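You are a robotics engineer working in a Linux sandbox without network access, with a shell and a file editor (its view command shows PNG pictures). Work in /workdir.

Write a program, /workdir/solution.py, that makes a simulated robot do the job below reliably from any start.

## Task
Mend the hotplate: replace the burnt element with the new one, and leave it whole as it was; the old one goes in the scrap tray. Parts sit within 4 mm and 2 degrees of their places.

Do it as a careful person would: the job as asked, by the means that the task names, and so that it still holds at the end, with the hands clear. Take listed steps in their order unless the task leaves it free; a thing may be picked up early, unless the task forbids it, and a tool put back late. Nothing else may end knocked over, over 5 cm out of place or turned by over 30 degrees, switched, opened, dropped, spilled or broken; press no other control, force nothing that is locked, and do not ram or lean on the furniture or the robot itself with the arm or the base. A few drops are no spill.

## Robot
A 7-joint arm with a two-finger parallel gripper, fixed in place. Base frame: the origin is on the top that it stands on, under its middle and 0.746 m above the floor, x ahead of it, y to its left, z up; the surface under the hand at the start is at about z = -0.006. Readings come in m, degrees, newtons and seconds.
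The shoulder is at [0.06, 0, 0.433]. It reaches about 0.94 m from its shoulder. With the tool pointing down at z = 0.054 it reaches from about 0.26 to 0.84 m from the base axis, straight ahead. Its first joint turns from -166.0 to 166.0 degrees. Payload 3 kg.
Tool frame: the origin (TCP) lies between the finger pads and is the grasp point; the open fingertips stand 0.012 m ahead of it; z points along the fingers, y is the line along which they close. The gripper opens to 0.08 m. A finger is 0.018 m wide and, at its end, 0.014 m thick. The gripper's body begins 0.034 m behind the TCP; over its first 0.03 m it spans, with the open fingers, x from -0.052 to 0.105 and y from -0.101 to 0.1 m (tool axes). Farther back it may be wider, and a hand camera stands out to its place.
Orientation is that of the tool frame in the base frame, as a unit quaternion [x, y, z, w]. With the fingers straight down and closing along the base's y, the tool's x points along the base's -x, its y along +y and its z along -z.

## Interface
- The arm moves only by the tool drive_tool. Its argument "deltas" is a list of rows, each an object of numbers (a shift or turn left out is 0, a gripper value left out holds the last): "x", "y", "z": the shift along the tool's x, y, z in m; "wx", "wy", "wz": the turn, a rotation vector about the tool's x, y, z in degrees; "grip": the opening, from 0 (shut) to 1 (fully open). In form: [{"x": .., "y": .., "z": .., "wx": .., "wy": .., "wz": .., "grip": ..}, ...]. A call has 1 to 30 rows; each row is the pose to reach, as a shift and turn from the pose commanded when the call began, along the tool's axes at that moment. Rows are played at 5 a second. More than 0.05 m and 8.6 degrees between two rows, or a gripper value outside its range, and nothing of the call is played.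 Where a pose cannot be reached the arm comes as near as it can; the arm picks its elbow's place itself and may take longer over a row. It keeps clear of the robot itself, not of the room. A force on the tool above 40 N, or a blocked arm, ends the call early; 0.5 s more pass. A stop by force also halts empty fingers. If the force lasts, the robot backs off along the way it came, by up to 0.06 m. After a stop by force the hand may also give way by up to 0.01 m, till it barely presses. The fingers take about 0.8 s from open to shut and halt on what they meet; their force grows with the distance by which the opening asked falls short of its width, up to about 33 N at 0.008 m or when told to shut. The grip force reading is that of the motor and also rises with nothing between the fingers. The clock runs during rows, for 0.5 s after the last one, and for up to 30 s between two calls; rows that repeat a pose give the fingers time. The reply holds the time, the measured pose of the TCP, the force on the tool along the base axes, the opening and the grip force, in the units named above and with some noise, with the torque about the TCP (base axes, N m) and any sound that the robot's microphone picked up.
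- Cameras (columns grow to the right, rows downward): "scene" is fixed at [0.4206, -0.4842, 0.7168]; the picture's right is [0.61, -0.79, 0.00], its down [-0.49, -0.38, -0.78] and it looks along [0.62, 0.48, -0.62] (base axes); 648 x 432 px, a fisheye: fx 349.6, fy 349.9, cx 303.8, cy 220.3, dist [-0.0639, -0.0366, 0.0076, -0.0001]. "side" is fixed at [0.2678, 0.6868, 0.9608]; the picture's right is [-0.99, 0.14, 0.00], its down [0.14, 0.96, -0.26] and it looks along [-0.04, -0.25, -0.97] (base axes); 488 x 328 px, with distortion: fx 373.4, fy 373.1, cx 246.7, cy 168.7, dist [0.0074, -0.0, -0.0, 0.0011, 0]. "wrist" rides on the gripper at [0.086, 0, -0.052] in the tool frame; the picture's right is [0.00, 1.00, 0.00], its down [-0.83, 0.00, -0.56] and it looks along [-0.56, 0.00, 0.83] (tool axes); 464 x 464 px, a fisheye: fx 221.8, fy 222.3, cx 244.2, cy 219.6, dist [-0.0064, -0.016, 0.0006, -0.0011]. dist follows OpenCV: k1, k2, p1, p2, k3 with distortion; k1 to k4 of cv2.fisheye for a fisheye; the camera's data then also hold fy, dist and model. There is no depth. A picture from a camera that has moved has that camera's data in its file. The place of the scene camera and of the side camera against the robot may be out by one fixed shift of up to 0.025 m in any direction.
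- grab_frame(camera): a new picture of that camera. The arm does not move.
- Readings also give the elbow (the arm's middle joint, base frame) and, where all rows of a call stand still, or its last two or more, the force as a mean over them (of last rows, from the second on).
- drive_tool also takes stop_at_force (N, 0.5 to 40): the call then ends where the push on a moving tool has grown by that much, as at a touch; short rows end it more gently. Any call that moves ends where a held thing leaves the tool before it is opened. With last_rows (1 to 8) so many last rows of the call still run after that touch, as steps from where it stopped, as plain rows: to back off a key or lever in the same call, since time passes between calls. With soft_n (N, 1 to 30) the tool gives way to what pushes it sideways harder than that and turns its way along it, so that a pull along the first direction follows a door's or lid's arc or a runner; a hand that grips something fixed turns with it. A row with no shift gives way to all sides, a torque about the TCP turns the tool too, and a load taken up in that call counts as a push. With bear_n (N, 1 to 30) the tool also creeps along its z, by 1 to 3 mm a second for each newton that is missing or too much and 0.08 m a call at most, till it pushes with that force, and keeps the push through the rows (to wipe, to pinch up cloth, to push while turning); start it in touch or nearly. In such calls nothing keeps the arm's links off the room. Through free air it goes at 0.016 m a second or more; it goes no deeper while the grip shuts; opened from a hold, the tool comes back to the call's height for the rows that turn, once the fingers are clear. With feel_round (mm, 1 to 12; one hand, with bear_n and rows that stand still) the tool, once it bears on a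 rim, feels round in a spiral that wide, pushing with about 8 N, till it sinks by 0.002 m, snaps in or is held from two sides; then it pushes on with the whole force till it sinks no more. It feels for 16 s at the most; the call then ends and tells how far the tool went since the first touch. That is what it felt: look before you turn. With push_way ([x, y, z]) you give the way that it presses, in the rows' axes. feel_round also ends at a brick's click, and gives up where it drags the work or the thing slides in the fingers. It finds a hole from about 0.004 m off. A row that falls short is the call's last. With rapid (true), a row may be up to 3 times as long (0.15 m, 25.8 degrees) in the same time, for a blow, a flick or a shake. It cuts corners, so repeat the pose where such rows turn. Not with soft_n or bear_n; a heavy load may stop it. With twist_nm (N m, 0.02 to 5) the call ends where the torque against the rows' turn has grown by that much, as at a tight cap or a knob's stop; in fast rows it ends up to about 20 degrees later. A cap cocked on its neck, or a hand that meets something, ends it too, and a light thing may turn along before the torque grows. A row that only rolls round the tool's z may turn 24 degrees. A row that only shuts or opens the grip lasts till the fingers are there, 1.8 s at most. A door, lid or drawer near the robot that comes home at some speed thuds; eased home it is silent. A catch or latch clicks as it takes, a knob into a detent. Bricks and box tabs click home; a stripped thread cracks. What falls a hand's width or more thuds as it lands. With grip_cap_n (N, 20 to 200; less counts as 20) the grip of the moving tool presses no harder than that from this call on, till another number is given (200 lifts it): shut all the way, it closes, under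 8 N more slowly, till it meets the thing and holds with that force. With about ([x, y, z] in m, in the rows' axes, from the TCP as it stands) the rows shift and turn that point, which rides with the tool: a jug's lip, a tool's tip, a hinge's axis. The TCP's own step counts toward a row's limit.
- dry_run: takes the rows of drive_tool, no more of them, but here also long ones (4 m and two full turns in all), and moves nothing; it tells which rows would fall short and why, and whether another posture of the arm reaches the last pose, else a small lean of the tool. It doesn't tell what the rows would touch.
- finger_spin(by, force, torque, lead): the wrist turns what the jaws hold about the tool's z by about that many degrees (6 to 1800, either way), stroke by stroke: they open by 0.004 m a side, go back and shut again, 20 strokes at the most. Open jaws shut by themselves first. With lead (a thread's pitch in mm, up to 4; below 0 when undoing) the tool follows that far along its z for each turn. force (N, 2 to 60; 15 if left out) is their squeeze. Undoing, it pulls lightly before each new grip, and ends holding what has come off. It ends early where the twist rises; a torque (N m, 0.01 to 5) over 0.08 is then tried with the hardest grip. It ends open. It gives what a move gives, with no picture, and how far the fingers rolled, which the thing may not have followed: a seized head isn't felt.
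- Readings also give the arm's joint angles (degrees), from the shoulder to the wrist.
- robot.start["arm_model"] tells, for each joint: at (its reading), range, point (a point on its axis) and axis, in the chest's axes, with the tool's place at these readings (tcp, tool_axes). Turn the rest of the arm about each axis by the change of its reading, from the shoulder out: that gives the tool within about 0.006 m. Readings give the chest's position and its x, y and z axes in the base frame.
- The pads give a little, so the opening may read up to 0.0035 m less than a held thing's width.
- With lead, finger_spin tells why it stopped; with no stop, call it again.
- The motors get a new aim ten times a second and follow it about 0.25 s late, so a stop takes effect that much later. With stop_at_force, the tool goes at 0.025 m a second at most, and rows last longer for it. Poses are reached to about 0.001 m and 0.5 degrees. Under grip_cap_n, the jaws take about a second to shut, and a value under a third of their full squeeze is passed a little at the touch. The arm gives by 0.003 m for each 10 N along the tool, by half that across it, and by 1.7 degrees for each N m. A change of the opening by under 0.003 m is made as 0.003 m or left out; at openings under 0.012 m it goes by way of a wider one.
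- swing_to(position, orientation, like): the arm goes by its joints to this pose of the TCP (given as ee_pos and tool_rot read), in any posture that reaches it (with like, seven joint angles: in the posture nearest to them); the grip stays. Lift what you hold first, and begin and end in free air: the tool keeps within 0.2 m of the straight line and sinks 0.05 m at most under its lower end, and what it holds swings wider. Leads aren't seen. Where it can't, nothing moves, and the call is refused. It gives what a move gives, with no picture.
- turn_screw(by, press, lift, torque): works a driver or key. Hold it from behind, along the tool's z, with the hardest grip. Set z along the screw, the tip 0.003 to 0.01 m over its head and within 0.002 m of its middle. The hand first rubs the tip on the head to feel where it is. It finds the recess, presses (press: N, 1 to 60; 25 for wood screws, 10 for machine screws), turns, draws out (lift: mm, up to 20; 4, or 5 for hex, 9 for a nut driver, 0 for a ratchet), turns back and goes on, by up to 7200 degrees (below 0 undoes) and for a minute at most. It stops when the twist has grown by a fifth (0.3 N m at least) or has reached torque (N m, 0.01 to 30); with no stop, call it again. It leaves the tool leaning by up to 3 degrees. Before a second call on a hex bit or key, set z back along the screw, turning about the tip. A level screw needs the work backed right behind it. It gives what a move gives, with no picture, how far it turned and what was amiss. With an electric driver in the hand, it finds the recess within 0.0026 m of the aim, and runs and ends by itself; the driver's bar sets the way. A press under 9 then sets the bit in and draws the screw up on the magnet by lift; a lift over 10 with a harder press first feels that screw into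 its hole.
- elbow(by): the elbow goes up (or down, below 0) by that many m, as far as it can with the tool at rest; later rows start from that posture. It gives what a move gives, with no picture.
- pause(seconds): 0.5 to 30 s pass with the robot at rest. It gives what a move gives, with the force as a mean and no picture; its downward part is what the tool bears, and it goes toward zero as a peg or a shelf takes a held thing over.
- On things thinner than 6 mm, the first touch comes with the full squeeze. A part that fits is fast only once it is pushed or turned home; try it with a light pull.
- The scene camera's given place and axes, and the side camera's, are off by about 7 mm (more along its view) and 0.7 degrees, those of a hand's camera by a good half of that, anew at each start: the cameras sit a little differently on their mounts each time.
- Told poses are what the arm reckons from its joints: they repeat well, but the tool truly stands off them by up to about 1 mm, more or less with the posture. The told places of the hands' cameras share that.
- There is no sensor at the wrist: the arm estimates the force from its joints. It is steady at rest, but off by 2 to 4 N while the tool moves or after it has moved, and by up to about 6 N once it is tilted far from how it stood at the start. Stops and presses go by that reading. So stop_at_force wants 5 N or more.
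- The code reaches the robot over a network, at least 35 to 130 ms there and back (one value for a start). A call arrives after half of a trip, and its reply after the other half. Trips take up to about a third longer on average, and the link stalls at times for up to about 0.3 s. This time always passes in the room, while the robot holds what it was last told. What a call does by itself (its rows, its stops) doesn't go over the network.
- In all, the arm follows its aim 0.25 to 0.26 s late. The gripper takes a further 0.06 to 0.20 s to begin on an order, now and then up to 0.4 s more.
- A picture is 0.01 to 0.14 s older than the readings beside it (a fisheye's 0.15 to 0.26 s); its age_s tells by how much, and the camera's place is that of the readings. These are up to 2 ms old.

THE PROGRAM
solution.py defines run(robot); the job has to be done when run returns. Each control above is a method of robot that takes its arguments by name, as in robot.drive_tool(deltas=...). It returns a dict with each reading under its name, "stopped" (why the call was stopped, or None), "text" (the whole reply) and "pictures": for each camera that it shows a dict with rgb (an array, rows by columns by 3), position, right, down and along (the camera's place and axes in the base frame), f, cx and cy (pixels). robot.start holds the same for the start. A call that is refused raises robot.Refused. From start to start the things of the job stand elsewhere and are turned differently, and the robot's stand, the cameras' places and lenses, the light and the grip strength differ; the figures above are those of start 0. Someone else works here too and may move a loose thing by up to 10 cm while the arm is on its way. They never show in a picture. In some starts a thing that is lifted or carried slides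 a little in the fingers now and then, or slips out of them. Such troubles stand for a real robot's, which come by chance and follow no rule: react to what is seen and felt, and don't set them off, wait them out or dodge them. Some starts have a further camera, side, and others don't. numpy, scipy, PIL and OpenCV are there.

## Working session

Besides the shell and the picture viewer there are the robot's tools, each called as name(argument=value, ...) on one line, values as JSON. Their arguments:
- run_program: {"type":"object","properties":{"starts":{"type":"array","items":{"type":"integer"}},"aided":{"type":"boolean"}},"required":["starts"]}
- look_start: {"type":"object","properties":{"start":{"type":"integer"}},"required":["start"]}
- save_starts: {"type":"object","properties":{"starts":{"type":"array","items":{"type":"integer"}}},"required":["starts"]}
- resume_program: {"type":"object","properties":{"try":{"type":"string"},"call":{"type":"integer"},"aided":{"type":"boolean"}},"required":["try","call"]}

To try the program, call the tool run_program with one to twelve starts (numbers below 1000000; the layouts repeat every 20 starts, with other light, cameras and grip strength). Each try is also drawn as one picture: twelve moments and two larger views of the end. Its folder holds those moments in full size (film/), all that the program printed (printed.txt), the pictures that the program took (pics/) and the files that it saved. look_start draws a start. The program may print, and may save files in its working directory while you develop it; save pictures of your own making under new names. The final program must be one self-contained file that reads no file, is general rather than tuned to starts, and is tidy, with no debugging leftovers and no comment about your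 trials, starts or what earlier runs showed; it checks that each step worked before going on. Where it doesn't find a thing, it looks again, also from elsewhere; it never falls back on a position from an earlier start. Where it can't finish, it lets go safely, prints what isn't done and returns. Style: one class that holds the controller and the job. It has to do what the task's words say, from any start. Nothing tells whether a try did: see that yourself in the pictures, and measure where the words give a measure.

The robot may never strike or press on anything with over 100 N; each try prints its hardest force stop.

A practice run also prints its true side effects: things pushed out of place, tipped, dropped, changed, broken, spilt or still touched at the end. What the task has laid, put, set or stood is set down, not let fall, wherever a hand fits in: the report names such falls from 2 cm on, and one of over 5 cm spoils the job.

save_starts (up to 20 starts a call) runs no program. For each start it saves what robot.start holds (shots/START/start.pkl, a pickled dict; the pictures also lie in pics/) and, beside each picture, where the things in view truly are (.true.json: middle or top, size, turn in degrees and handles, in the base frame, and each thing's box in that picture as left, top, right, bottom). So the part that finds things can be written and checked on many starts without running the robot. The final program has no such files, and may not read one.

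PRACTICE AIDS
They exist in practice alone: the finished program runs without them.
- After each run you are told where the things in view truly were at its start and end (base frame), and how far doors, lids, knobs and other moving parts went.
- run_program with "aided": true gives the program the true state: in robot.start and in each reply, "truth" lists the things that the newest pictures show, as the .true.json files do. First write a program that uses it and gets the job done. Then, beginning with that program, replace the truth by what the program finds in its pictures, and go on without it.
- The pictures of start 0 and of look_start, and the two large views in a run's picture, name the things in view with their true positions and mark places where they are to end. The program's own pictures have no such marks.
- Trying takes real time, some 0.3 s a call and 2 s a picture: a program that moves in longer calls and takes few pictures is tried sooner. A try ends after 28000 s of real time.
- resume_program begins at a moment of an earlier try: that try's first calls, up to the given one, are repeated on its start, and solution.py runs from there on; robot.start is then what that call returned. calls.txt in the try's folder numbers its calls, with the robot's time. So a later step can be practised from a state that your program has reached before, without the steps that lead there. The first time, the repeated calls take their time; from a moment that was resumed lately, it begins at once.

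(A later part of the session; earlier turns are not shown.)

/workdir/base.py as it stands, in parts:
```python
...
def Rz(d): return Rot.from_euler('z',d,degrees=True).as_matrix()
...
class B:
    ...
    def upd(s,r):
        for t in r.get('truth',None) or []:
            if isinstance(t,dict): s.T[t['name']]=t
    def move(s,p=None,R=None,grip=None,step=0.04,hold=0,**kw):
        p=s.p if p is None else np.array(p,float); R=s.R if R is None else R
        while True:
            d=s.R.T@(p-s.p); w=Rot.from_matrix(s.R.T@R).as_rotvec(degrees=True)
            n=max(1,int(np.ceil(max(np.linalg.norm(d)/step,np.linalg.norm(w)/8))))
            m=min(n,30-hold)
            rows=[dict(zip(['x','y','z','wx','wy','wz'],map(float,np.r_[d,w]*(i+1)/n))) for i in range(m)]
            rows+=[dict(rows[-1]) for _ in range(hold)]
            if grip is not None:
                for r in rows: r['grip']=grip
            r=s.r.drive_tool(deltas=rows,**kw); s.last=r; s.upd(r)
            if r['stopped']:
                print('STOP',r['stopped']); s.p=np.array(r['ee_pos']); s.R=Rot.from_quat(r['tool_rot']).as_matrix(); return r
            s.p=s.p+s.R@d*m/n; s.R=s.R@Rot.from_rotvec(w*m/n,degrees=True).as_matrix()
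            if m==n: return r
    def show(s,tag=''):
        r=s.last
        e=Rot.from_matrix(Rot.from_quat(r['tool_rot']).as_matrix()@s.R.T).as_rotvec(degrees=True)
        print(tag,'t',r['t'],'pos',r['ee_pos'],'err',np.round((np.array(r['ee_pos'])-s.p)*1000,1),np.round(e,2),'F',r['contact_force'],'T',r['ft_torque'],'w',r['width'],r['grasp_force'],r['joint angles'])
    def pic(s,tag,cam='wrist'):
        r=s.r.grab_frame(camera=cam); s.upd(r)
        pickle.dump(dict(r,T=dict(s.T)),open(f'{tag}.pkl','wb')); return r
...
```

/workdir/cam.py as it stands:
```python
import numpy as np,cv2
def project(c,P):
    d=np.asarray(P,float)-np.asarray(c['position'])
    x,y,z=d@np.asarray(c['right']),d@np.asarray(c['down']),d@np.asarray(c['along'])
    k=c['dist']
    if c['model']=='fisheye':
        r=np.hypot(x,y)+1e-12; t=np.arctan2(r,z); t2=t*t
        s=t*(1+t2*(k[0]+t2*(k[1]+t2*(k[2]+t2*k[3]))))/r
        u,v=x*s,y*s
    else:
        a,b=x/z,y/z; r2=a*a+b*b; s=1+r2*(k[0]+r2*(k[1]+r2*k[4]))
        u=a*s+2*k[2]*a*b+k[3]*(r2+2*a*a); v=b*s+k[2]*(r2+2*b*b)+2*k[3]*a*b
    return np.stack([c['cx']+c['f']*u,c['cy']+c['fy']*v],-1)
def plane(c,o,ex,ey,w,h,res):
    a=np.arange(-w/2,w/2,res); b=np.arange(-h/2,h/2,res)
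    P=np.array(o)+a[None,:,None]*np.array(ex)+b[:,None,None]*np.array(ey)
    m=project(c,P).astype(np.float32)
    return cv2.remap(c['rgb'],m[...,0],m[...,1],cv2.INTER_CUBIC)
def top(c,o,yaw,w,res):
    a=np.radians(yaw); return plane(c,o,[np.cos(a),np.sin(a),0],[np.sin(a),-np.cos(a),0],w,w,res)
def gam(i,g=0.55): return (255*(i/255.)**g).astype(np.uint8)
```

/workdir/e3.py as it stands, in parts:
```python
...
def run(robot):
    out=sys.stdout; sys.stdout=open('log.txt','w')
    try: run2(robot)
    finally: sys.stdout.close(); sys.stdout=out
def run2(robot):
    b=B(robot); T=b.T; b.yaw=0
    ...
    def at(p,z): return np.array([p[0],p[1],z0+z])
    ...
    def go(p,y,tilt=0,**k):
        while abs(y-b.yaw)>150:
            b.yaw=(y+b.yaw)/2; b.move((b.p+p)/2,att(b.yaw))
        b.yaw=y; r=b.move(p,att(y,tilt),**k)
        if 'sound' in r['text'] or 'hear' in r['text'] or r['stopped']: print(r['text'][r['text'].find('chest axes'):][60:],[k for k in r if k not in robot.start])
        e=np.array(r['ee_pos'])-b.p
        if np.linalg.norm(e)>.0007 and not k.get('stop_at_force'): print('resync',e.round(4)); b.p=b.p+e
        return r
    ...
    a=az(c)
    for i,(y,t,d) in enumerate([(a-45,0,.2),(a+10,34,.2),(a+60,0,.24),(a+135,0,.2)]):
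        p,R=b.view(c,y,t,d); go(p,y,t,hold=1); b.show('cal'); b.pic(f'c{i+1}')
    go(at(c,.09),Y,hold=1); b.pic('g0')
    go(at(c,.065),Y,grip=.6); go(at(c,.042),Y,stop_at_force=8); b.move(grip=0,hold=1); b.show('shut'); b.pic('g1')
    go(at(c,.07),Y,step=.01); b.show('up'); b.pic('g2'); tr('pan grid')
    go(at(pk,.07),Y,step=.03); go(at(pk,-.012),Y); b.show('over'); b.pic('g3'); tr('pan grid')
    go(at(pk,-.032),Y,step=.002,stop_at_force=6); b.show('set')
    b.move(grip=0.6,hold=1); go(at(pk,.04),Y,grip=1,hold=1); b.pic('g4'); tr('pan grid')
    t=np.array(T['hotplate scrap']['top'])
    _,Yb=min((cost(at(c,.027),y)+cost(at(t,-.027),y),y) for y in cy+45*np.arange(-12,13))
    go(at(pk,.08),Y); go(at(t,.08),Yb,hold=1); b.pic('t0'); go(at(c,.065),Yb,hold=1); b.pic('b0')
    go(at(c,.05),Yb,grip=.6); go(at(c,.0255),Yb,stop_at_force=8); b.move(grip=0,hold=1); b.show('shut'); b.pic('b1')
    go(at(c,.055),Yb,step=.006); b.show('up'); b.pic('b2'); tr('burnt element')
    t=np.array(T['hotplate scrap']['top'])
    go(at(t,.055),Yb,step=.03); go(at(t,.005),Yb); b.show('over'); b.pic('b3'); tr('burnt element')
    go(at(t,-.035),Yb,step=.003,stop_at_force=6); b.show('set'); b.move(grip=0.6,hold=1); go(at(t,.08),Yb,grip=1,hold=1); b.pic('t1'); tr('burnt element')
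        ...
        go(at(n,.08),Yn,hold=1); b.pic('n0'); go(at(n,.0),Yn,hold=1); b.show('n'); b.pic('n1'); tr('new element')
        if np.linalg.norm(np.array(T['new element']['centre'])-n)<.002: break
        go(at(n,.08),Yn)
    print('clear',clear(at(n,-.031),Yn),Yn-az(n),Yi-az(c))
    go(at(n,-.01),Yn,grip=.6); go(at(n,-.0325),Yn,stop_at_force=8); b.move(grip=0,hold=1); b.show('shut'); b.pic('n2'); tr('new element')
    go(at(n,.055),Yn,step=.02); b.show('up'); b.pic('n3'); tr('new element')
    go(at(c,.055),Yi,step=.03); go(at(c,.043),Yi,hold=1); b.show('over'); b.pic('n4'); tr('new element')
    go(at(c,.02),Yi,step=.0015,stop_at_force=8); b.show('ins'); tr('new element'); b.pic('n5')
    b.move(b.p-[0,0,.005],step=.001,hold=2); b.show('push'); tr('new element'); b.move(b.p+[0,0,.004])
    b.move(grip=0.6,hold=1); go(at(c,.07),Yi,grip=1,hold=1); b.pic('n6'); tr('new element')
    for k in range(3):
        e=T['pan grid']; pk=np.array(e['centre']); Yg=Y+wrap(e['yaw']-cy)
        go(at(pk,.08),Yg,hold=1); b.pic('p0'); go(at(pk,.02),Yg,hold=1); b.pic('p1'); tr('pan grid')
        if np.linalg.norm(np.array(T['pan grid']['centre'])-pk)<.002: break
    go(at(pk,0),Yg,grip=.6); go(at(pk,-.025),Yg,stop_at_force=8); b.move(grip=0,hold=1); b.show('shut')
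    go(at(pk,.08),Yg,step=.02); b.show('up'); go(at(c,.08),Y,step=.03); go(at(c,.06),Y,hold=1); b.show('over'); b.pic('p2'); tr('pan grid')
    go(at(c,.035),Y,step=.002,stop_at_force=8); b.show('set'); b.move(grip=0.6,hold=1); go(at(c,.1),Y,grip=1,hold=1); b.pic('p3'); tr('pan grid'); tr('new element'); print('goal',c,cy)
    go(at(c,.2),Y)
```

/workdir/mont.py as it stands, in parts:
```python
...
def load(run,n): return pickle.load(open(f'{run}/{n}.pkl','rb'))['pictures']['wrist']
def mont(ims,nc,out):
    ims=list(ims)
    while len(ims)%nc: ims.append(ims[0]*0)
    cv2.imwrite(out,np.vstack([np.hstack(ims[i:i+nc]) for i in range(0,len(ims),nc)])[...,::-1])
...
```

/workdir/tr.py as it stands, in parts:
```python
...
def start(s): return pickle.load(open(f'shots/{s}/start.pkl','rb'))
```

```bash
cd /workdir; cat runs/006*/log.txt runs/007*/log.txt
```

```text
s 168.0 0.078 cmd 0.1036 0.1036 [-1.7, 0.5, -2.8]  []
 168.0 0.062 cmd 0.088 0.0882 [-0.4, -0.3, -2.4]  ["joints allow a turn about the tool's z of"]
 168.0 0.061 cmd 0.0865 0.0865 [-0.4, 0.1, -2.6]  ["joints allow a turn about the tool's z of"]
 168.0 0.061 cmd 0.085 0.0861 [1.0, 0.2, 0.2]  ["joints allow a turn about the tool's z of"]
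 168.0 0.061 cmd 0.0835 0.086 [0.9, 1.1, 4.0]  ["joints allow a turn about the tool's z of"]
 168.0 0.061 cmd 0.082 0.086 [0.4, 2.0, 7.0]  ["joints allow a turn about the tool's z of"]
 168.0 0.061 cmd 0.0805 0.0861 [-0.9, 3.8, 12.5]  ["joints allow a turn about the tool's z of"]
 168.0 0.061 cmd 0.079 0.086 [-1.2, 2.1, 14.4]  ["joints allow a turn about the tool's z of"]
 168.0 0.061 cmd 0.0775 0.086 [-1.8, 2.8, 17.2]  ["joints allow a turn about the tool's z of"]
 168.0 0.06 cmd 0.076 0.0849 [-2.2, 5.2, 20.3] heard: snap ["joints allow a turn about the tool's z of", 'heard']
 168.0 0.06 cmd 0.0745 0.0848 [-3.2, 7.3, 23.5]  ["joints allow a turn about the tool's z of"]
 168.0 0.06 cmd 0.073 0.0842 [-3.4, 7.6, 28.2]  ["joints allow a turn about the tool's z of"]
 168.0 0.06 cmd 0.082 0.0842 [1.3, 0.7, 2.8]  ["joints allow a turn about the tool's z of"]
 168.0 0.06 cmd 0.0835 0.0842 [1.9, -0.9, -0.1]  ["joints allow a turn about the tool's z of"]
 168.0 0.06 cmd 0.085 0.0842 [3.1, -2.0, -6.0]  ["joints allow a turn about the tool's z of"]
 168.0 0.06 cmd 0.0865 0.0843 [3.5, -1.5, -9.6]  ["joints allow a turn about the tool's z of"]
 168.0 0.06 cmd 0.088 0.0841 [2.8, -2.5, -10.7]  ["joints allow a turn about the tool's z of"]
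 168.0 0.06 cmd 0.0895 0.085 [-0.3, -0.4, -17.9]  ["joints allow a turn about the tool's z of"]
 168.0 0.062 cmd 0.091 0.0869 [0.2, 0.1, -17.9]  ["joints allow a turn about the tool's z of"]
 168.0 0.063 cmd 0.0925 0.0873 [0.3, 0.2, -18.2]  ["joints allow a turn about the tool's z of"]
 168.0 0.065 cmd 0.094 0.0894 [0.1, 0.0, -17.0]  ["joints allow a turn about the tool's z of"]
s -95.0 0.078 cmd 0.104 0.104 [-0.7, -0.8, -1.7]  []
 -95.0 0.064 cmd 0.089 0.0895 [-1.3, -0.4, -1.7]  ["joints allow a turn about the tool's z of"]
 -95.0 0.062 cmd 0.0875 0.0879 [-0.6, -0.2, -1.3]  ["joints allow a turn about the tool's z of"]
 -95.0 0.062 cmd 0.086 0.0877 [-0.7, -1.2, 2.9]  ["joints allow a turn about the tool's z of"]
 -95.0 0.062 cmd 0.0845 0.0877 [-1.3, -2.2, 6.0]  ["joints allow a turn about the tool's z of"]
 -95.0 0.062 cmd 0.083 0.0876 [-1.8, -3.1, 8.8]  ["joints allow a turn about the tool's z of"]
 -95.0 0.062 cmd 0.0815 0.0876 [-2.8, -4.8, 13.7]  ["joints allow a turn about the tool's z of"]
 -95.0 0.062 cmd 0.08 0.0875 [-3.4, -5.9, 16.4]  ["joints allow a turn about the tool's z of"]
 -95.0 0.062 cmd 0.0785 0.0874 [-4.4, -7.6, 21.5]  ["joints allow a turn about the tool's z of"]
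 -95.0 0.061 cmd 0.077 0.0867 [-6.1, -9.3, 22.8] heard: snap ["joints allow a turn about the tool's z of", 'heard']
 -95.0 0.061 cmd 0.0755 0.0867 [-5.7, -9.3, 26.0]  ["joints allow a turn about the tool's z of"]
 -95.0 0.061 cmd 0.074 0.0867 [-6.4, -10.6, 29.7]  ["joints allow a turn about the tool's z of"]
 -95.0 0.061 cmd 0.083 0.0867 [-1.4, -2.2, 6.6]  ["joints allow a turn about the tool's z of"]
 -95.0 0.061 cmd 0.0845 0.0867 [-0.7, -1.1, 4.1]  ["joints allow a turn about the tool's z of"]
 -95.0 0.061 cmd 0.086 0.0867 [-0.8, 0.4, -2.9]  ["joints allow a turn about the tool's z of"]
 -95.0 0.061 cmd 0.0875 0.0867 [0.3, 0.6, -5.0]  ["joints allow a turn about the tool's z of"]
 -95.0 0.061 cmd 0.089 0.0867 [0.6, 1.2, -10.6]  ["joints allow a turn about the tool's z of"]
 -95.0 0.061 cmd 0.0905 0.0867 [-0.6, -0.7, -15.0]  ["joints allow a turn about the tool's z of"]
 -95.0 0.063 cmd 0.092 0.0879 [-1.4, -1.0, -17.2]  ["joints allow a turn about the tool's z of"]
 -95.0 0.064 cmd 0.0935 0.0896 [-1.3, -1.4, -18.0]  ["joints allow a turn about the tool's z of"]
 -95.0 0.065 cmd 0.095 0.0908 [-1.0, -0.6, -18.0]  ["joints allow a turn about the tool's z of"]
```

```bash
cd /workdir; cat > e4.py <<'E'
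def run(robot):
    r=robot.pause(seconds=0.5); robot.start.update(r)
    b=B(robot); b.pic('x'); f=open('log.txt','w')
    def tr(tag,n='new element'): t=b.T[n]; r=b.last; k=b.T['hotplate case']; print(tag,t['centre'],t['yaw'],t['tilt'],'case',k['centre'][:2],k['yaw'],r['ee_pos'][2],r['contact_force'],r['ft_torque'],r.get('heard'),file=f,flush=True)
    tr('s'); p=b.p.copy(); R=b.R.copy(); z0=b.T['hotplate case']['foot_top_z'][0]+.058
    for dx,dy,da in [(0,0,0),(0,0,2),(0,0,-2),(0,0,4),(0,0,-4),(0,0,7),(0,0,30),(1,0,0),(-1,0,0),(0,1,0),(0,-1,0),(2,0,0),(-2,0,0),(0,2,0),(0,-2,0),(0,3.5,0),(0,-3.5,0),(0,0,-178)]:
        q=p+np.array([dx,dy,0])*.001
        b.move(q,Rz(da)@R,hold=1); b.p=np.array(b.last['ee_pos'])
        b.move(q); b.move([q[0],q[1],z0+.022],step=.001,stop_at_force=6); tr((dx,dy,da))
        if da==-178: break
        b.move(b.p+[0,0,.016]); b.p=np.array(b.last['ee_pos']); b.R=Rot.from_quat(b.last['tool_rot']).as_matrix()
    for i in range(5): b.move(b.p-[0,0,.003],step=.001,hold=2); tr('push')
    b.move(b.p+[0,0,.012]); b.move(grip=.55); tr('end')
E
cat base.py e4.py | sed "s/print('STOP',r\['stopped'\]); //" > solution.py
```

```text
(no output)
```

resume_program(try="runs/004_start0", call=62, aided=true)

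```text
start 0: the program ran to its end; ended at 194 s after 80 calls; force stops 0; side effects: none; picture: runs/008_start0/film.png
truly, at the start (base frame, m): pan grid middle [0.303, 0.447, 0.083], turned -95.0 degrees; new element middle [0.309, 0.215, 0.017], turned -81.0 degrees; burnt element middle [0.303, 0.447, 0.075], turned -95.0 degrees; hotplate scrap top [0.315, 0.682, 0.007], turned -95.0 degrees; hotplate case middle [0.298, 0.447, 0.038], turned -95.0 degrees; brown board middle [0.298, 0.447, -0.001], turned -95.0 degrees; scrap tray middle [0.315, 0.682, 0.017], turned -95.0 degrees; hotplate leaflet middle [0.563, 0.452, 0.127], turned -95.0 degrees
truly, at the end (base frame, m): pan grid middle [0.04, 0.47, 0.016], turned -95.0 degrees; new element middle [0.303, 0.447, 0.076], turned 86.0 degrees; burnt element middle [0.316, 0.681, 0.021], turned -95.0 degrees; hotplate scrap top [0.315, 0.682, 0.007], turned -95.0 degrees; hotplate case middle [0.298, 0.447, 0.038], turned -95.0 degrees; brown board middle [0.298, 0.447, -0.001], turned -95.0 degrees; scrap tray middle [0.315, 0.682, 0.017], turned -95.0 degrees; hotplate leaflet middle [0.563, 0.452, 0.127], turned -95.0 degrees
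```

```bash
cd /workdir; cat runs/008*/log.txt
```

```text
s [0.303, 0.447, 0.092] -95.0 0 case [0.298, 0.447] -95.0 0.1041 [-0.7, -0.8, -1.7] [0.07, -0.05, 0.07] None
(0, 0, 0) [0.303, 0.447, 0.076] -95.0 0 case [0.298, 0.447] -95.0 0.088 [-2.9, -0.9, -1.5] [0.03, -0.21, -0.01] None
(0, 0, 2) [0.303, 0.447, 0.082] -93.0 0 case [0.298, 0.447] -95.0 0.0939 [-1.1, -0.8, -2.0] [0.06, -0.22, 0.03] None
(0, 0, -2) [0.303, 0.447, 0.076] -97.0 0 case [0.298, 0.447] -95.0 0.0883 [-1.9, -1.0, -2.6] [0.08, -0.2, -0.04] None
(0, 0, 4) [0.303, 0.447, 0.084] -91.0 0 case [0.298, 0.447] -95.0 0.0957 [-2.0, -1.3, -2.1] [0.04, -0.18, -0.02] None
(0, 0, -4) [0.303, 0.447, 0.083] -99.0 0 case [0.298, 0.447] -95.0 0.095 [-0.5, -1.2, -1.9] [0.07, -0.03, 0.08] None
(0, 0, 7) [0.303, 0.447, 0.085] -88.0 0 case [0.298, 0.447] -95.0 0.0966 [-1.6, -1.7, -2.3] [0.08, -0.18, 0.0] None
(0, 0, 30) [0.303, 0.447, 0.086] -65.0 0 case [0.298, 0.447] -95.0 0.0978 [0.3, -0.1, -2.4] [0.08, 0.09, 0.11] None
(1, 0, 0) [0.304, 0.447, 0.077] -95.0 1 case [0.298, 0.447] -95.0 0.0883 [-1.5, -0.6, -2.5] [-0.05, 0.01, -0.01] None
(-1, 0, 0) [0.303, 0.447, 0.076] -95.0 0 case [0.298, 0.447] -95.0 0.0881 [-0.4, -1.7, -2.1] [0.12, -0.28, 0.07] None
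(0, 1, 0) [0.303, 0.447, 0.076] -95.0 0 case [0.298, 0.447] -95.0 0.0881 [-1.3, -2.1, -1.6] [0.21, -0.22, 0.11] None
(0, -1, 0) [0.303, 0.447, 0.076] -95.0 0 case [0.298, 0.448] -95.0 0.0879 [-0.7, -0.1, -1.6] [0.13, -0.1, 0.05] None
(2, 0, 0) [0.304, 0.447, 0.082] -95.0 0 case [0.298, 0.447] -95.0 0.0939 [-2.4, -1.3, -1.5] [0.11, -0.24, 0.04] None
(-2, 0, 0) [0.302, 0.447, 0.083] -95.0 0 case [0.298, 0.447] -95.0 0.095 [-0.6, -1.3, -2.1] [0.23, -0.13, 0.08] None
(0, 2, 0) [0.303, 0.448, 0.083] -95.0 0 case [0.298, 0.447] -95.0 0.0952 [-0.7, -0.5, -1.7] [0.12, -0.08, -0.03] None
(0, -2, 0) [0.303, 0.446, 0.081] -95.0 0 case [0.298, 0.447] -95.0 0.093 [-2.1, 2.1, -2.9] [0.12, -0.21, 0.05] None
(0, 3.5, 0) [0.303, 0.451, 0.086] -95.0 0 case [0.298, 0.447] -95.0 0.0976 [-1.5, -1.8, -2.6] [0.26, -0.18, 0.16] None
(0, -3.5, 0) [0.303, 0.443, 0.086] -95.0 0 case [0.298, 0.447] -95.0 0.0974 [-0.7, -1.1, -1.8] [0.09, -0.11, 0.0] None
(0, 0, -178) [0.303, 0.446, 0.083] 87.0 0 case [0.298, 0.447] -95.0 0.0945 [-1.0, -1.1, -2.4] [0.25, -0.16, 0.08] None
push [0.303, 0.446, 0.082] 87.0 0 case [0.298, 0.447] -95.0 0.0941 [-1.6, 2.1, 4.2] [0.21, -0.14, 0.07] None
push [0.303, 0.446, 0.078] 86.0 0 case [0.298, 0.447] -95.0 0.0897 [-1.7, 3.1, 0.1] [0.1, -0.09, 0.01] None
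push [0.303, 0.446, 0.076] 86.0 0 case [0.298, 0.447] -95.0 0.0876 [-2.5, 3.2, 1.6] [0.09, -0.1, 0.09] None
push [0.303, 0.446, 0.076] 86.0 0 case [0.298, 0.447] -95.0 0.0875 [-4.5, 1.1, 9.8] [0.05, -0.1, 0.07] None
push [0.303, 0.446, 0.076] 86.0 0 case [0.298, 0.447] -95.0 0.0874 [-6.4, -1.0, 17.9] [-0.01, -0.06, 0.04] None
end [0.303, 0.447, 0.076] 86.0 0 case [0.298, 0.447] -95.0 0.0905 [-1.4, -1.3, -0.3] [0.19, -0.2, 0.04] None
```

```bash
cd /workdir; sed -i 's/in \[(0,0,0),.*(0,0,-178)\]:/in [(0,0,-178.8)]:/; s/da==-178/da==-178.8/; s/for i in range(5): b.move(b.p-\[0,0,.003\]/for i in range(7): b.move(b.p-[0,0,.002]/' e4.py; cat base.py e4.py | sed "s/print('STOP',r\['stopped'\]); //" > solution.py
```

```text
(no output)
```

resume_program(try="runs/004_start0", call=62, aided=true)

```text
start 0: the program ran to its end; ended at 94 s after 14 calls; force stops 0; side effects: none; picture: runs/009_start0/film.png
truly, at the start (base frame, m): pan grid middle [0.303, 0.447, 0.083], turned -95.0 degrees; new element middle [0.309, 0.215, 0.017], turned -81.0 degrees; burnt element middle [0.303, 0.447, 0.075], turned -95.0 degrees; hotplate scrap top [0.315, 0.682, 0.007], turned -95.0 degrees; hotplate case middle [0.298, 0.447, 0.038], turned -95.0 degrees; brown board middle [0.298, 0.447, -0.001], turned -95.0 degrees; scrap tray middle [0.315, 0.682, 0.017], turned -95.0 degrees; hotplate leaflet middle [0.563, 0.452, 0.127], turned -95.0 degrees
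truly, at the end (base frame, m): pan grid middle [0.04, 0.47, 0.016], turned -95.0 degrees; new element middle [0.303, 0.447, 0.075], turned 86.0 degrees; burnt element middle [0.316, 0.682, 0.021], turned -95.0 degrees; hotplate scrap top [0.315, 0.682, 0.007], turned -95.0 degrees; hotplate case middle [0.298, 0.447, 0.038], turned -95.0 degrees; brown board middle [0.298, 0.447, -0.001], turned -95.0 degrees; scrap tray middle [0.315, 0.682, 0.017], turned -95.0 degrees; hotplate leaflet middle [0.563, 0.452, 0.127], turned -95.0 degrees
```

```bash
cd /workdir; cat runs/009*/log.txt; python3 -c "
from cam import *; from mont import *
ims=[gam(load('runs/004_start%d'%s,n)['rgb'][:420],.8) for s in (3,15) for n in 'c1 c2 c3 c4'.split()]
mont(ims,4,'pics/m.png')"; grep -h cal runs/004_start15/log.txt | cut -c1-200
```

```text
s [0.303, 0.447, 0.092] -95.0 0 case [0.298, 0.447] -95.0 0.1041 [-0.7, -0.8, -1.7] [0.07, -0.05, 0.07] None
(0, 0, -178.8) [0.303, 0.446, 0.076] 86.0 0 case [0.298, 0.447] -95.0 0.0879 [-2.1, 0.0, -2.1] [0.08, -0.11, 0.07] None
push [0.303, 0.446, 0.076] 86.0 0 case [0.298, 0.447] -95.0 0.0876 [-2.9, 1.4, 2.7] [0.06, 0.02, 0.1] None
push [0.303, 0.446, 0.076] 86.0 0 case [0.298, 0.447] -95.0 0.0875 [-4.2, -0.5, 8.8] [0.05, 0.03, 0.07] None
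push [0.303, 0.446, 0.076] 86.0 0 case [0.298, 0.447] -95.0 0.0874 [-3.1, 0.3, 13.4] [0.01, 0.05, 0.1] None
push [0.303, 0.446, 0.076] 86.0 0 case [0.298, 0.447] -95.0 0.0874 [-4.4, -1.3, 18.8] [0.02, 0.06, 0.08] None
push [0.303, 0.447, 0.075] 86.0 0 case [0.298, 0.447] -95.0 0.0863 [-5.8, -3.0, 21.9] [-0.07, 0.02, 0.19] snap
push [0.303, 0.447, 0.075] 86.0 0 case [0.298, 0.447] -95.0 0.0863 [-6.5, -3.6, 27.1] [-0.06, -0.13, 0.07] None
push [0.303, 0.447, 0.075] 86.0 0 case [0.298, 0.447] -95.0 0.0863 [-7.6, -5.0, 32.3] [-0.03, 0.03, -0.02] None
end [0.303, 0.447, 0.075] 86.0 0 case [0.298, 0.447] -95.0 0.0863 [-1.5, -1.0, 0.6] [0.04, -0.19, 0.05] None
cal t 7.1 pos [0.3398, 0.0081, 0.1768] err [0. 0. 0.] [-0.26 -0.01 -0.23] F [0.2, 0.7, 1.1] T [-0.25, -0.02, -0.05] w 0.0799 0.0 [-60.9, -8.2, 76.9, 173.8, 44.3, 11.2, 19.6]
cal t 9.8 pos [0.3989, -0.0068, 0.1716] err [-0.2 -0.4 -0.2] [0.09 0.15 0.07] F [-1.3, 1.7, 1.5] T [-0.28, -0.4, 0.02] w 0.0799 0.0 [-121.3, -26.6, 125.9, 142.4, 20.5, 59.1, -23.3]
cal t 13.5 pos [0.3316, -0.0538, 0.2093] err [-0.2 -0.4 -0.2] [-0.16  0.05  0.05] F [0.2, 0.6, 0.5] T [-0.11, 0.09, -0.26] w 0.0799 0.0 [-71.2, -49.8, 84.7, 171.1, 77.3, 51.0, -117.4]
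cal t 16.7 pos [0.3757, -0.0316, 0.176] err [-0.2 -0.2 -0.4] [-0.16  0.2   0.02] F [0.2, -0.1, 0.5] T [-0.16, 0.05, 0.06] w 0.0799 0.1 [-84.8, -40.4, 99.8, 162.6, 78.7, 40.5, -190.4]
```

View /workdir/pics/m.png

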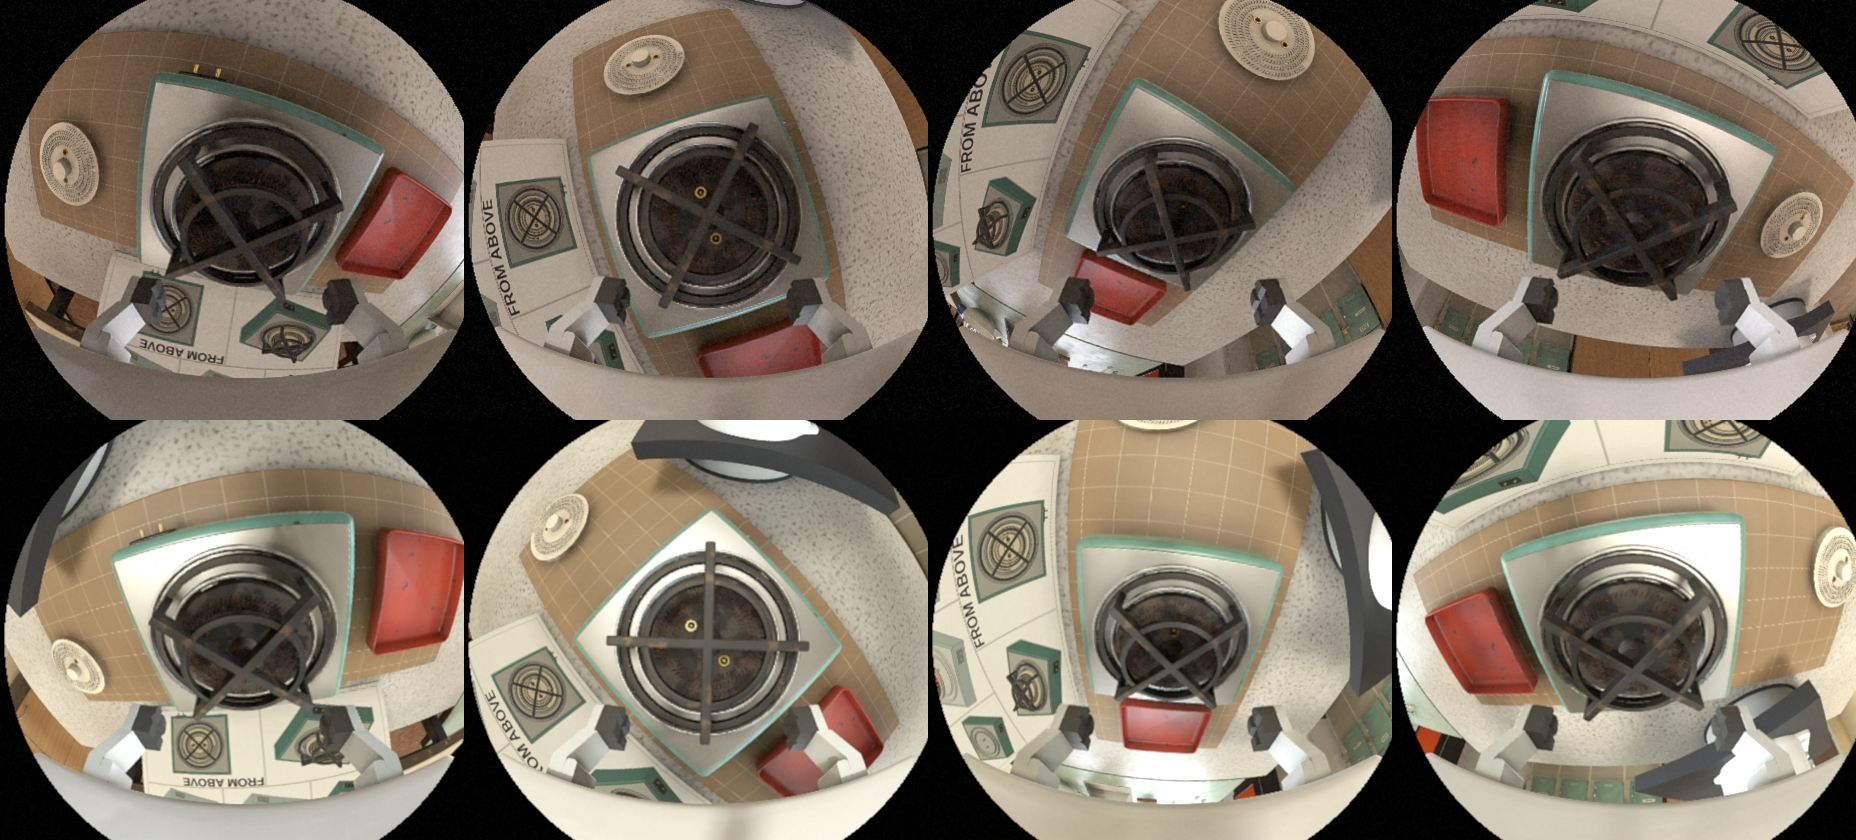

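```bash
cd /workdir; python3 - <<'E'
s=open('e3.py').read()
s=s.replace("b.move(grip=0.6,hold=1); go(at(pk,.04),Y,grip=1,hold=1)","b.move(grip=0.55,hold=1); go(at(pk,.04),Y); b.move(grip=1)")
s=s.replace("b.move(grip=0.6,hold=1); go(at(c,.1),Y,grip=1,hold=1)","b.move(b.p-[0,0,.008],step=.001,hold=2); b.show('gpush'); b.move(b.p+[0,0,.008]); b.move(grip=0.55,hold=1); go(at(c,.1),Y); b.move(grip=1)")
s=s.replace("b.move(b.p-[0,0,.005],step=.001,hold=2); b.show('push'); tr('new element'); b.move(b.p+[0,0,.004])",
"""p0=b.p.copy()
    for i in range(8):
        r=b.move(b.p-[0,0,.0015],step=.001,hold=2); b.show('push')
        if r.get('heard') or r['contact_force'][2]>31: break
    tr('new element'); b.move(p0)""")
s=s.replace("        if 'sound' in r['text'] or 'hear' in r['text'] or r['stopped']: print(r['text'][r['text'].find('chest axes'):][60:],[k for k in r if k not in robot.start])\n",
"""        if r['stopped'] and 'as much as' not in r['stopped']:
            b.show('x'); b.pic('x0'); b.move(b.p+[0,0,.06]); b.move(grip=1); b.pic('x1'); [tr(n) for n in ('pan grid','new element','burnt element')]; raise SystemError('lost')
""")
s=s.replace("    try: run2(robot)\n","    try: run2(robot)\n    except SystemError: pass\n")
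open('e3.py','w').write(s)
s=open('base.py').read()
s=s.replace("s.last=r; s.upd(r)\n","s.last=r; s.upd(r)\n            if r.get('heard'): print('HEARD',r['heard'])\n")
s=s.replace("if isinstance(t,dict): s.T[t['name']]=t","""o=s.T.get(t['name']); s.T[t['name']]=t
            if o and t['name'] in ('hotplate case','scrap tray','pan grid','new element','burnt element','hotplate leaflet') and np.linalg.norm(np.subtract(o['centre'],t['centre']))>.004 and (s.last['width']>.04 or np.linalg.norm(np.subtract(s.last['ee_pos'],t['centre']))>.04): print('MOVED',s.last['t'],t['name'],o['centre'],o['yaw'],t['centre'],t['yaw'],t['tilt'],'hand',s.last['ee_pos'])""")
open('base.py','w').write(s)
E
cat base.py e3.py > solution.py
```

```text
(no output)
```

run_program(starts=[22,24,25,26,27,28,30,31,14,36,37,39], aided=true)

```text
start 22: the program ran to its end; ended at 125 s after 95 calls; force stops 0; side effects: none; picture: runs/010_start22/film.png
truly, at the start (base frame, m): pan grid middle [0.382, 0.332, 0.087], turned 5.0 degrees; new element middle [0.647, 0.306, 0.021], turned -87.0 degrees; burnt element middle [0.382, 0.332, 0.079], turned 5.0 degrees; hotplate scrap top [0.149, 0.299, 0.012], turned 5.0 degrees; hotplate leaflet middle [0.342, 0.586, 0.131], turned 5.0 degrees; hotplate case middle [0.383, 0.326, 0.042], turned 5.0 degrees; brown board middle [0.383, 0.327, 0.003], turned 5.0 degrees; scrap tray middle [0.149, 0.299, 0.022], turned 5.0 degrees; gherkin middle [0.263, 0.794, 0.168], turned 175.0 degrees; open gherkin jar middle [0.252, 0.811, 0.178], turned 95.0 degrees; gherkin middle [0.269, 0.823, 0.169], turned -145.0 degrees
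truly, at the end (base frame, m): pan grid middle [0.382, 0.331, 0.087], turned 5.0 degrees; new element middle [0.382, 0.332, 0.079], turned 5.0 degrees; burnt element middle [0.149, 0.3, 0.025], turned 6.0 degrees; hotplate scrap top [0.149, 0.3, 0.012], turned 5.0 degrees; hotplate case middle [0.383, 0.326, 0.042], turned 5.0 degrees; brown board middle [0.383, 0.327, 0.003], turned 5.0 degrees; hotplate leaflet middle [0.342, 0.586, 0.131], turned 5.0 degrees; scrap tray middle [0.149, 0.3, 0.022], turned 5.0 degrees

start 24: the program ran to its end; ended at 114 s after 96 calls; force stops 0; side effects: none; picture: runs/010_start24/film.png
truly, at the start (base frame, m): pan grid middle [0.547, 0.102, 0.082], turned -137.0 degrees; new element middle [0.401, -0.099, 0.016], turned 84.0 degrees; burnt element middle [0.547, 0.102, 0.074], turned -137.0 degrees; hotplate scrap top [0.711, 0.27, 0.006], turned -137.0 degrees; hotplate case middle [0.543, 0.106, 0.037], turned -137.0 degrees; brown board middle [0.543, 0.106, -0.002], turned -137.0 degrees; scrap tray middle [0.711, 0.27, 0.016], turned -137.0 degrees
truly, at the end (base frame, m): pan grid middle [0.547, 0.102, 0.082], turned -137.0 degrees; new element middle [0.547, 0.102, 0.075], turned -137.0 degrees; burnt element middle [0.712, 0.269, 0.02], turned -137.0 degrees; hotplate scrap top [0.712, 0.27, 0.006], turned -137.0 degrees; hotplate case middle [0.543, 0.106, 0.037], turned -137.0 degrees; brown board middle [0.543, 0.106, -0.002], turned -137.0 degrees; hotplate leaflet middle [0.676, -0.137, 0.126], turned -137.0 degrees; scrap tray middle [0.712, 0.27, 0.016], turned -137.0 degrees

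start 25: the program ran to its end; ended at 117 s after 95 calls; force stops 0; side effects: none; picture: runs/010_start25/film.png
truly, at the start (base frame, m): pan grid middle [0.383, -0.364, 0.079], turned 166.0 degrees; new element middle [0.103, -0.285, 0.013], turned -102.0 degrees; burnt element middle [0.383, -0.364, 0.071], turned 166.0 degrees; hotplate scrap top [0.613, -0.413, 0.003], turned 166.0 degrees; hotplate leaflet middle [0.32, -0.611, 0.123], turned 166.0 degrees; hotplate case middle [0.384, -0.359, 0.034], turned 166.0 degrees; brown board middle [0.384, -0.36, -0.005], turned 166.0 degrees
truly, at the end (base frame, m): pan grid middle [0.383, -0.364, 0.079], turned 166.0 degrees; new element middle [0.383, -0.365, 0.071], turned 166.0 degrees; burnt element middle [0.613, -0.414, 0.017], turned 166.0 degrees; hotplate scrap top [0.613, -0.413, 0.003], turned 166.0 degrees; hotplate case middle [0.384, -0.359, 0.034], turned 166.0 degrees; brown board middle [0.384, -0.36, -0.005], turned 166.0 degrees; hotplate leaflet middle [0.32, -0.611, 0.123], turned 166.0 degrees; scrap tray middle [0.613, -0.413, 0.013], turned 166.0 degrees

start 26: the program ran to its end; ended at 126 s after 97 calls; force stops 0; side effects: none; picture: runs/010_start26/film.png
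truly, at the start (base frame, m): pan grid middle [0.501, 0.083, 0.086], turned -140.0 degrees; new element middle [0.327, -0.136, 0.02], turned 3.0 degrees; burnt element middle [0.501, 0.083, 0.078], turned -140.0 degrees; hotplate scrap top [0.675, 0.242, 0.01], turned -140.0 degrees; hotplate case middle [0.498, 0.087, 0.041], turned -140.0 degrees; brown board middle [0.498, 0.087, 0.002], turned -140.0 degrees
truly, at the end (base frame, m): pan grid middle [0.5, 0.083, 0.086], turned -140.0 degrees; new element middle [0.501, 0.083, 0.078], turned -140.0 degrees; burnt element middle [0.675, 0.242, 0.024], turned -140.0 degrees; hotplate scrap top [0.675, 0.242, 0.01], turned -140.0 degrees; hotplate case middle [0.498, 0.087, 0.041], turned -140.0 degrees; brown board middle [0.498, 0.087, 0.002], turned -140.0 degrees; hotplate leaflet middle [0.665, -0.112, 0.13], turned -140.0 degrees; scrap tray middle [0.675, 0.242, 0.02], turned -140.0 degrees

start 27: the program ran to its end; ended at 117 s after 95 calls; force stops 0; side effects: none; picture: runs/010_start27/film.png
truly, at the start (base frame, m): pan grid middle [0.453, 0.167, 0.088], turned -174.0 degrees; new element middle [0.252, 0.259, 0.022], turned 179.0 degrees; burnt element middle [0.453, 0.167, 0.08], turned -174.0 degrees; hotplate scrap top [0.686, 0.201, 0.013], turned -174.0 degrees; hotplate leaflet middle [0.48, -0.086, 0.132], turned -174.0 degrees; hotplate case middle [0.453, 0.173, 0.043], turned -174.0 degrees; brown board middle [0.453, 0.172, 0.004], turned -174.0 degrees; scrap tray middle [0.686, 0.201, 0.023], turned -174.0 degrees; gherkin middle [0.577, -0.294, 0.169], turned -4.0 degrees; gherkin middle [0.606, -0.3, 0.167], turned -44.0 degrees; open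 gherkin jar middle [0.588, -0.311, 0.179], turned -84.0 degrees; gherkin middle [0.571, -0.323, 0.17], turned 36.0 degrees; gherkin middle [0.6, -0.328, 0.166], turned -84.0 degrees
truly, at the end (base frame, m): pan grid middle [0.453, 0.167, 0.088], turned -174.0 degrees; new element middle [0.453, 0.167, 0.08], turned -175.0 degrees; burnt element middle [0.686, 0.201, 0.026], turned -174.0 degrees; hotplate scrap top [0.686, 0.202, 0.013], turned -174.0 degrees; hotplate case middle [0.452, 0.173, 0.043], turned -174.0 degrees; brown board middle [0.453, 0.172, 0.004], turned -174.0 degrees; hotplate leaflet middle [0.48, -0.086, 0.132], turned -174.0 degrees; scrap tray middle [0.686, 0.202, 0.023], turned -174.0 degrees

start 28: the program ran to its end; ended at 106 s after 89 calls; force stops 0; side effects: none; picture: runs/010_start28/film.png
truly, at the start (base frame, m): pan grid middle [0.243, 0.457, 0.083], turned -88.0 degrees; new element middle [0.326, 0.235, 0.017], turned -97.0 degrees; burnt element middle [0.243, 0.457, 0.075], turned -88.0 degrees; hotplate scrap top [0.227, 0.691, 0.007], turned -88.0 degrees; hotplate case middle [0.238, 0.456, 0.038], turned -88.0 degrees; brown board middle [0.238, 0.456, -0.001], turned -88.0 degrees; scrap tray middle [0.227, 0.691, 0.017], turned -88.0 degrees; hotplate leaflet middle [0.505, 0.446, 0.127], turned -89.0 degrees
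truly, at the end (base frame, m): pan grid middle [-0.023, 0.451, 0.016], turned -88.0 degrees; new element middle [0.244, 0.457, 0.076], turned -88.0 degrees; burnt element middle [0.228, 0.691, 0.021], turned -88.0 degrees; hotplate scrap top [0.227, 0.691, 0.007], turned -88.0 degrees; hotplate case middle [0.238, 0.457, 0.038], turned -88.0 degrees; brown board middle [0.238, 0.457, -0.001], turned -88.0 degrees; scrap tray middle [0.227, 0.691, 0.017], turned -88.0 degrees

start 30: the program ran to its end; ended at 115 s after 95 calls; force stops 0; side effects: none; picture: runs/010_start30/film.png
truly, at the start (base frame, m): pan grid middle [0.363, -0.343, 0.085], turned 169.0 degrees; new element middle [0.18, -0.235, 0.019], turned -117.0 degrees; burnt element middle [0.363, -0.343, 0.078], turned 169.0 degrees; hotplate scrap top [0.596, -0.376, 0.01], turned 169.0 degrees; hotplate leaflet middle [0.348, -0.605, 0.13], turned 168.0 degrees; hotplate case middle [0.364, -0.337, 0.04], turned 169.0 degrees; brown board middle [0.364, -0.338, 0.001], turned 169.0 degrees
truly, at the end (base frame, m): pan grid middle [0.363, -0.343, 0.085], turned 169.0 degrees; new element middle [0.364, -0.343, 0.078], turned 169.0 degrees; burnt element middle [0.597, -0.376, 0.023], turned 169.0 degrees; hotplate scrap top [0.596, -0.376, 0.01], turned 169.0 degrees; hotplate case middle [0.365, -0.337, 0.04], turned 169.0 degrees; brown board middle [0.364, -0.338, 0.001], turned 169.0 degrees; hotplate leaflet middle [0.348, -0.605, 0.13], turned 168.0 degrees; scrap tray middle [0.596, -0.376, 0.02], turned 169.0 degrees

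start 31: the program ran to its end; ended at 75 s after 65 calls; force stops 0; side effects: none; picture: runs/010_start31/film.png
truly, at the start (base frame, m): pan grid middle [0.533, 0.133, 0.085], turned -136.0 degrees; new element middle [0.341, -0.043, 0.019], turned -123.0 degrees; burnt element middle [0.533, 0.133, 0.077], turned -136.0 degrees; hotplate scrap top [0.695, 0.303, 0.009], turned -136.0 degrees; hotplate leaflet middle [0.716, -0.051, 0.129], turned -134.0 degrees; hotplate case middle [0.529, 0.136, 0.04], turned -136.0 degrees; brown board middle [0.53, 0.136, 0.001], turned -136.0 degrees; gherkin middle [0.914, -0.155, 0.165], turned 34.0 degrees
truly, at the end (base frame, m): pan grid middle [0.349, 0.323, 0.018], turned -136.0 degrees; new element middle [0.403, 0.015, 0.019], turned -129.0 degrees; burnt element middle [0.695, 0.303, 0.023], turned -136.0 degrees; hotplate scrap top [0.695, 0.303, 0.009], turned -136.0 degrees; hotplate case middle [0.529, 0.137, 0.04], turned -136.0 degrees; brown board middle [0.53, 0.136, 0.001], turned -136.0 degrees; hotplate leaflet middle [0.716, -0.051, 0.129], turned -134.0 degrees; scrap tray middle [0.695, 0.303, 0.019], turned -136.0 degrees

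start 14: the program ran to its end; ended at 31 s after 27 calls; force stops 1, the hardest at 40 N; side effects: none; picture: runs/010_start14/film.png
truly, at the start (base frame, m): pan grid middle [0.536, 0.176, 0.08], turned -13.0 degrees; new element middle [0.77, 0.062, 0.014], turned -105.0 degrees; burnt element middle [0.536, 0.176, 0.072], turned -13.0 degrees; hotplate scrap top [0.305, 0.221, 0.005], turned -13.0 degrees
truly, at the end (base frame, m): pan grid middle [0.475, -0.083, 0.013], turned -13.0 degrees; new element middle [0.77, 0.062, 0.014], turned -105.0 degrees; burnt element middle [0.536, 0.176, 0.072], turned -13.0 degrees; hotplate scrap top [0.305, 0.221, 0.005], turned -13.0 degrees; hotplate case middle [0.535, 0.171, 0.035], turned -13.0 degrees; brown board middle [0.535, 0.171, -0.004], turned -13.0 degrees; scrap tray middle [0.305, 0.221, 0.015], turned -13.0 degrees

start 36: the program ran to its end; ended at 112 s after 95 calls; force stops 0; side effects: none; picture: runs/010_start36/film.png
truly, at the start (base frame, m): pan grid middle [0.479, 0.16, 0.081], turned -130.0 degrees; new element middle [0.369, -0.071, 0.015], turned -150.0 degrees; burnt element middle [0.479, 0.16, 0.073], turned -130.0 degrees; hotplate scrap top [0.623, 0.346, 0.006], turned -130.0 degrees; hotplate leaflet middle [0.674, -0.005, 0.125], turned -130.0 degrees; hotplate case middle [0.475, 0.163, 0.036], turned -130.0 degrees; brown board middle [0.475, 0.163, -0.003], turned -130.0 degrees; gherkin middle [0.888, -0.088, 0.162], turned 40.0 degrees
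truly, at the end (base frame, m): pan grid middle [0.479, 0.161, 0.081], turned -130.0 degrees; new element middle [0.479, 0.16, 0.073], turned -130.0 degrees; burnt element middle [0.622, 0.345, 0.019], turned -130.0 degrees; hotplate scrap top [0.624, 0.346, 0.006], turned -130.0 degrees; hotplate case middle [0.475, 0.163, 0.036], turned -130.0 degrees; brown board middle [0.476, 0.163, -0.003], turned -130.0 degrees; hotplate leaflet middle [0.674, -0.005, 0.125], turned -130.0 degrees; scrap tray middle [0.624, 0.346, 0.016], turned -130.0 degrees

start 37: the program ran to its end; ended at 102 s after 93 calls; force stops 1, the hardest at 40 N; side effects: none; picture: runs/010_start37/film.png
truly, at the start (base frame, m): pan grid middle [0.432, -0.243, 0.086], turned 174.0 degrees; new element middle [0.18, -0.271, 0.02], turned -125.0 degrees; burnt element middle [0.432, -0.243, 0.078], turned 174.0 degrees; hotplate scrap top [0.667, -0.258, 0.01], turned 174.0 degrees; hotplate leaflet middle [0.445, -0.502, 0.13], turned 174.0 degrees; hotplate case middle [0.433, -0.237, 0.041], turned 174.0 degrees; brown board middle [0.433, -0.238, 0.002], turned 174.0 degrees; gherkin middle [0.457, -0.72, 0.166], turned -16.0 degrees; gherkin middle [0.446, -0.747, 0.168], turned 24.0 degrees; open gherkin jar middle [0.465, -0.739, 0.176], turned -96.0 degrees; gherkin middle [0.484, -0.731, 0.165], turned -56.0 degrees; gherkin middle [0.473, -0.758, 0.163], turned -96.0 degrees
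truly, at the end (base frame, m): pan grid middle [0.43, -0.241, 0.091], turned 173.0 degrees; new element middle [0.433, -0.242, 0.086], turned 179.0 degrees; burnt element middle [0.667, -0.258, 0.024], turned 174.0 degrees; hotplate scrap top [0.667, -0.258, 0.01], turned 174.0 degrees; hotplate case middle [0.432, -0.234, 0.041], turned 174.0 degrees; brown board middle [0.433, -0.238, 0.002], turned 174.0 degrees; hotplate leaflet middle [0.445, -0.502, 0.13], turned 174.0 degrees; scrap tray middle [0.667, -0.258, 0.02], turned 174.0 degrees

start 39: the program ran to its end; ended at 77 s after 63 calls; force stops 0; side effects: none; picture: runs/010_start39/film.png
truly, at the start (base frame, m): pan grid middle [0.447, 0.157, 0.088], turned -122.0 degrees; new element middle [0.283, 0.027, 0.022], turned -48.0 degrees; burnt element middle [0.447, 0.157, 0.08], turned -122.0 degrees; hotplate scrap top [0.562, 0.362, 0.013], turned -122.0 degrees; hotplate leaflet middle [0.671, 0.034, 0.132], turned -121.0 degrees; hotplate case middle [0.442, 0.16, 0.043], turned -122.0 degrees; brown board middle [0.442, 0.159, 0.004], turned -122.0 degrees; gherkin middle [0.887, -0.029, 0.169], turned 48.0 degrees; scrap tray middle [0.562, 0.362, 0.023], turned -122.0 degrees; gherkin middle [0.909, -0.009, 0.167], turned 8.0 degrees; open gherkin jar middle [0.907, -0.03, 0.179], turned -32.0 degrees; gherkin middle [0.906, -0.051, 0.17], turned 88.0 degrees
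truly, at the end (base frame, m): pan grid middle [0.254, 0.349, 0.021], turned -122.0 degrees; new element middle [0.282, 0.025, 0.022], turned -46.0 degrees; burnt element middle [0.561, 0.361, 0.026], turned -122.0 degrees; hotplate scrap top [0.562, 0.362, 0.013], turned -122.0 degrees; hotplate case middle [0.442, 0.16, 0.043], turned -122.0 degrees; brown board middle [0.442, 0.159, 0.004], turned -122.0 degrees; hotplate leaflet middle [0.671, 0.034, 0.132], turned -121.0 degrees
```

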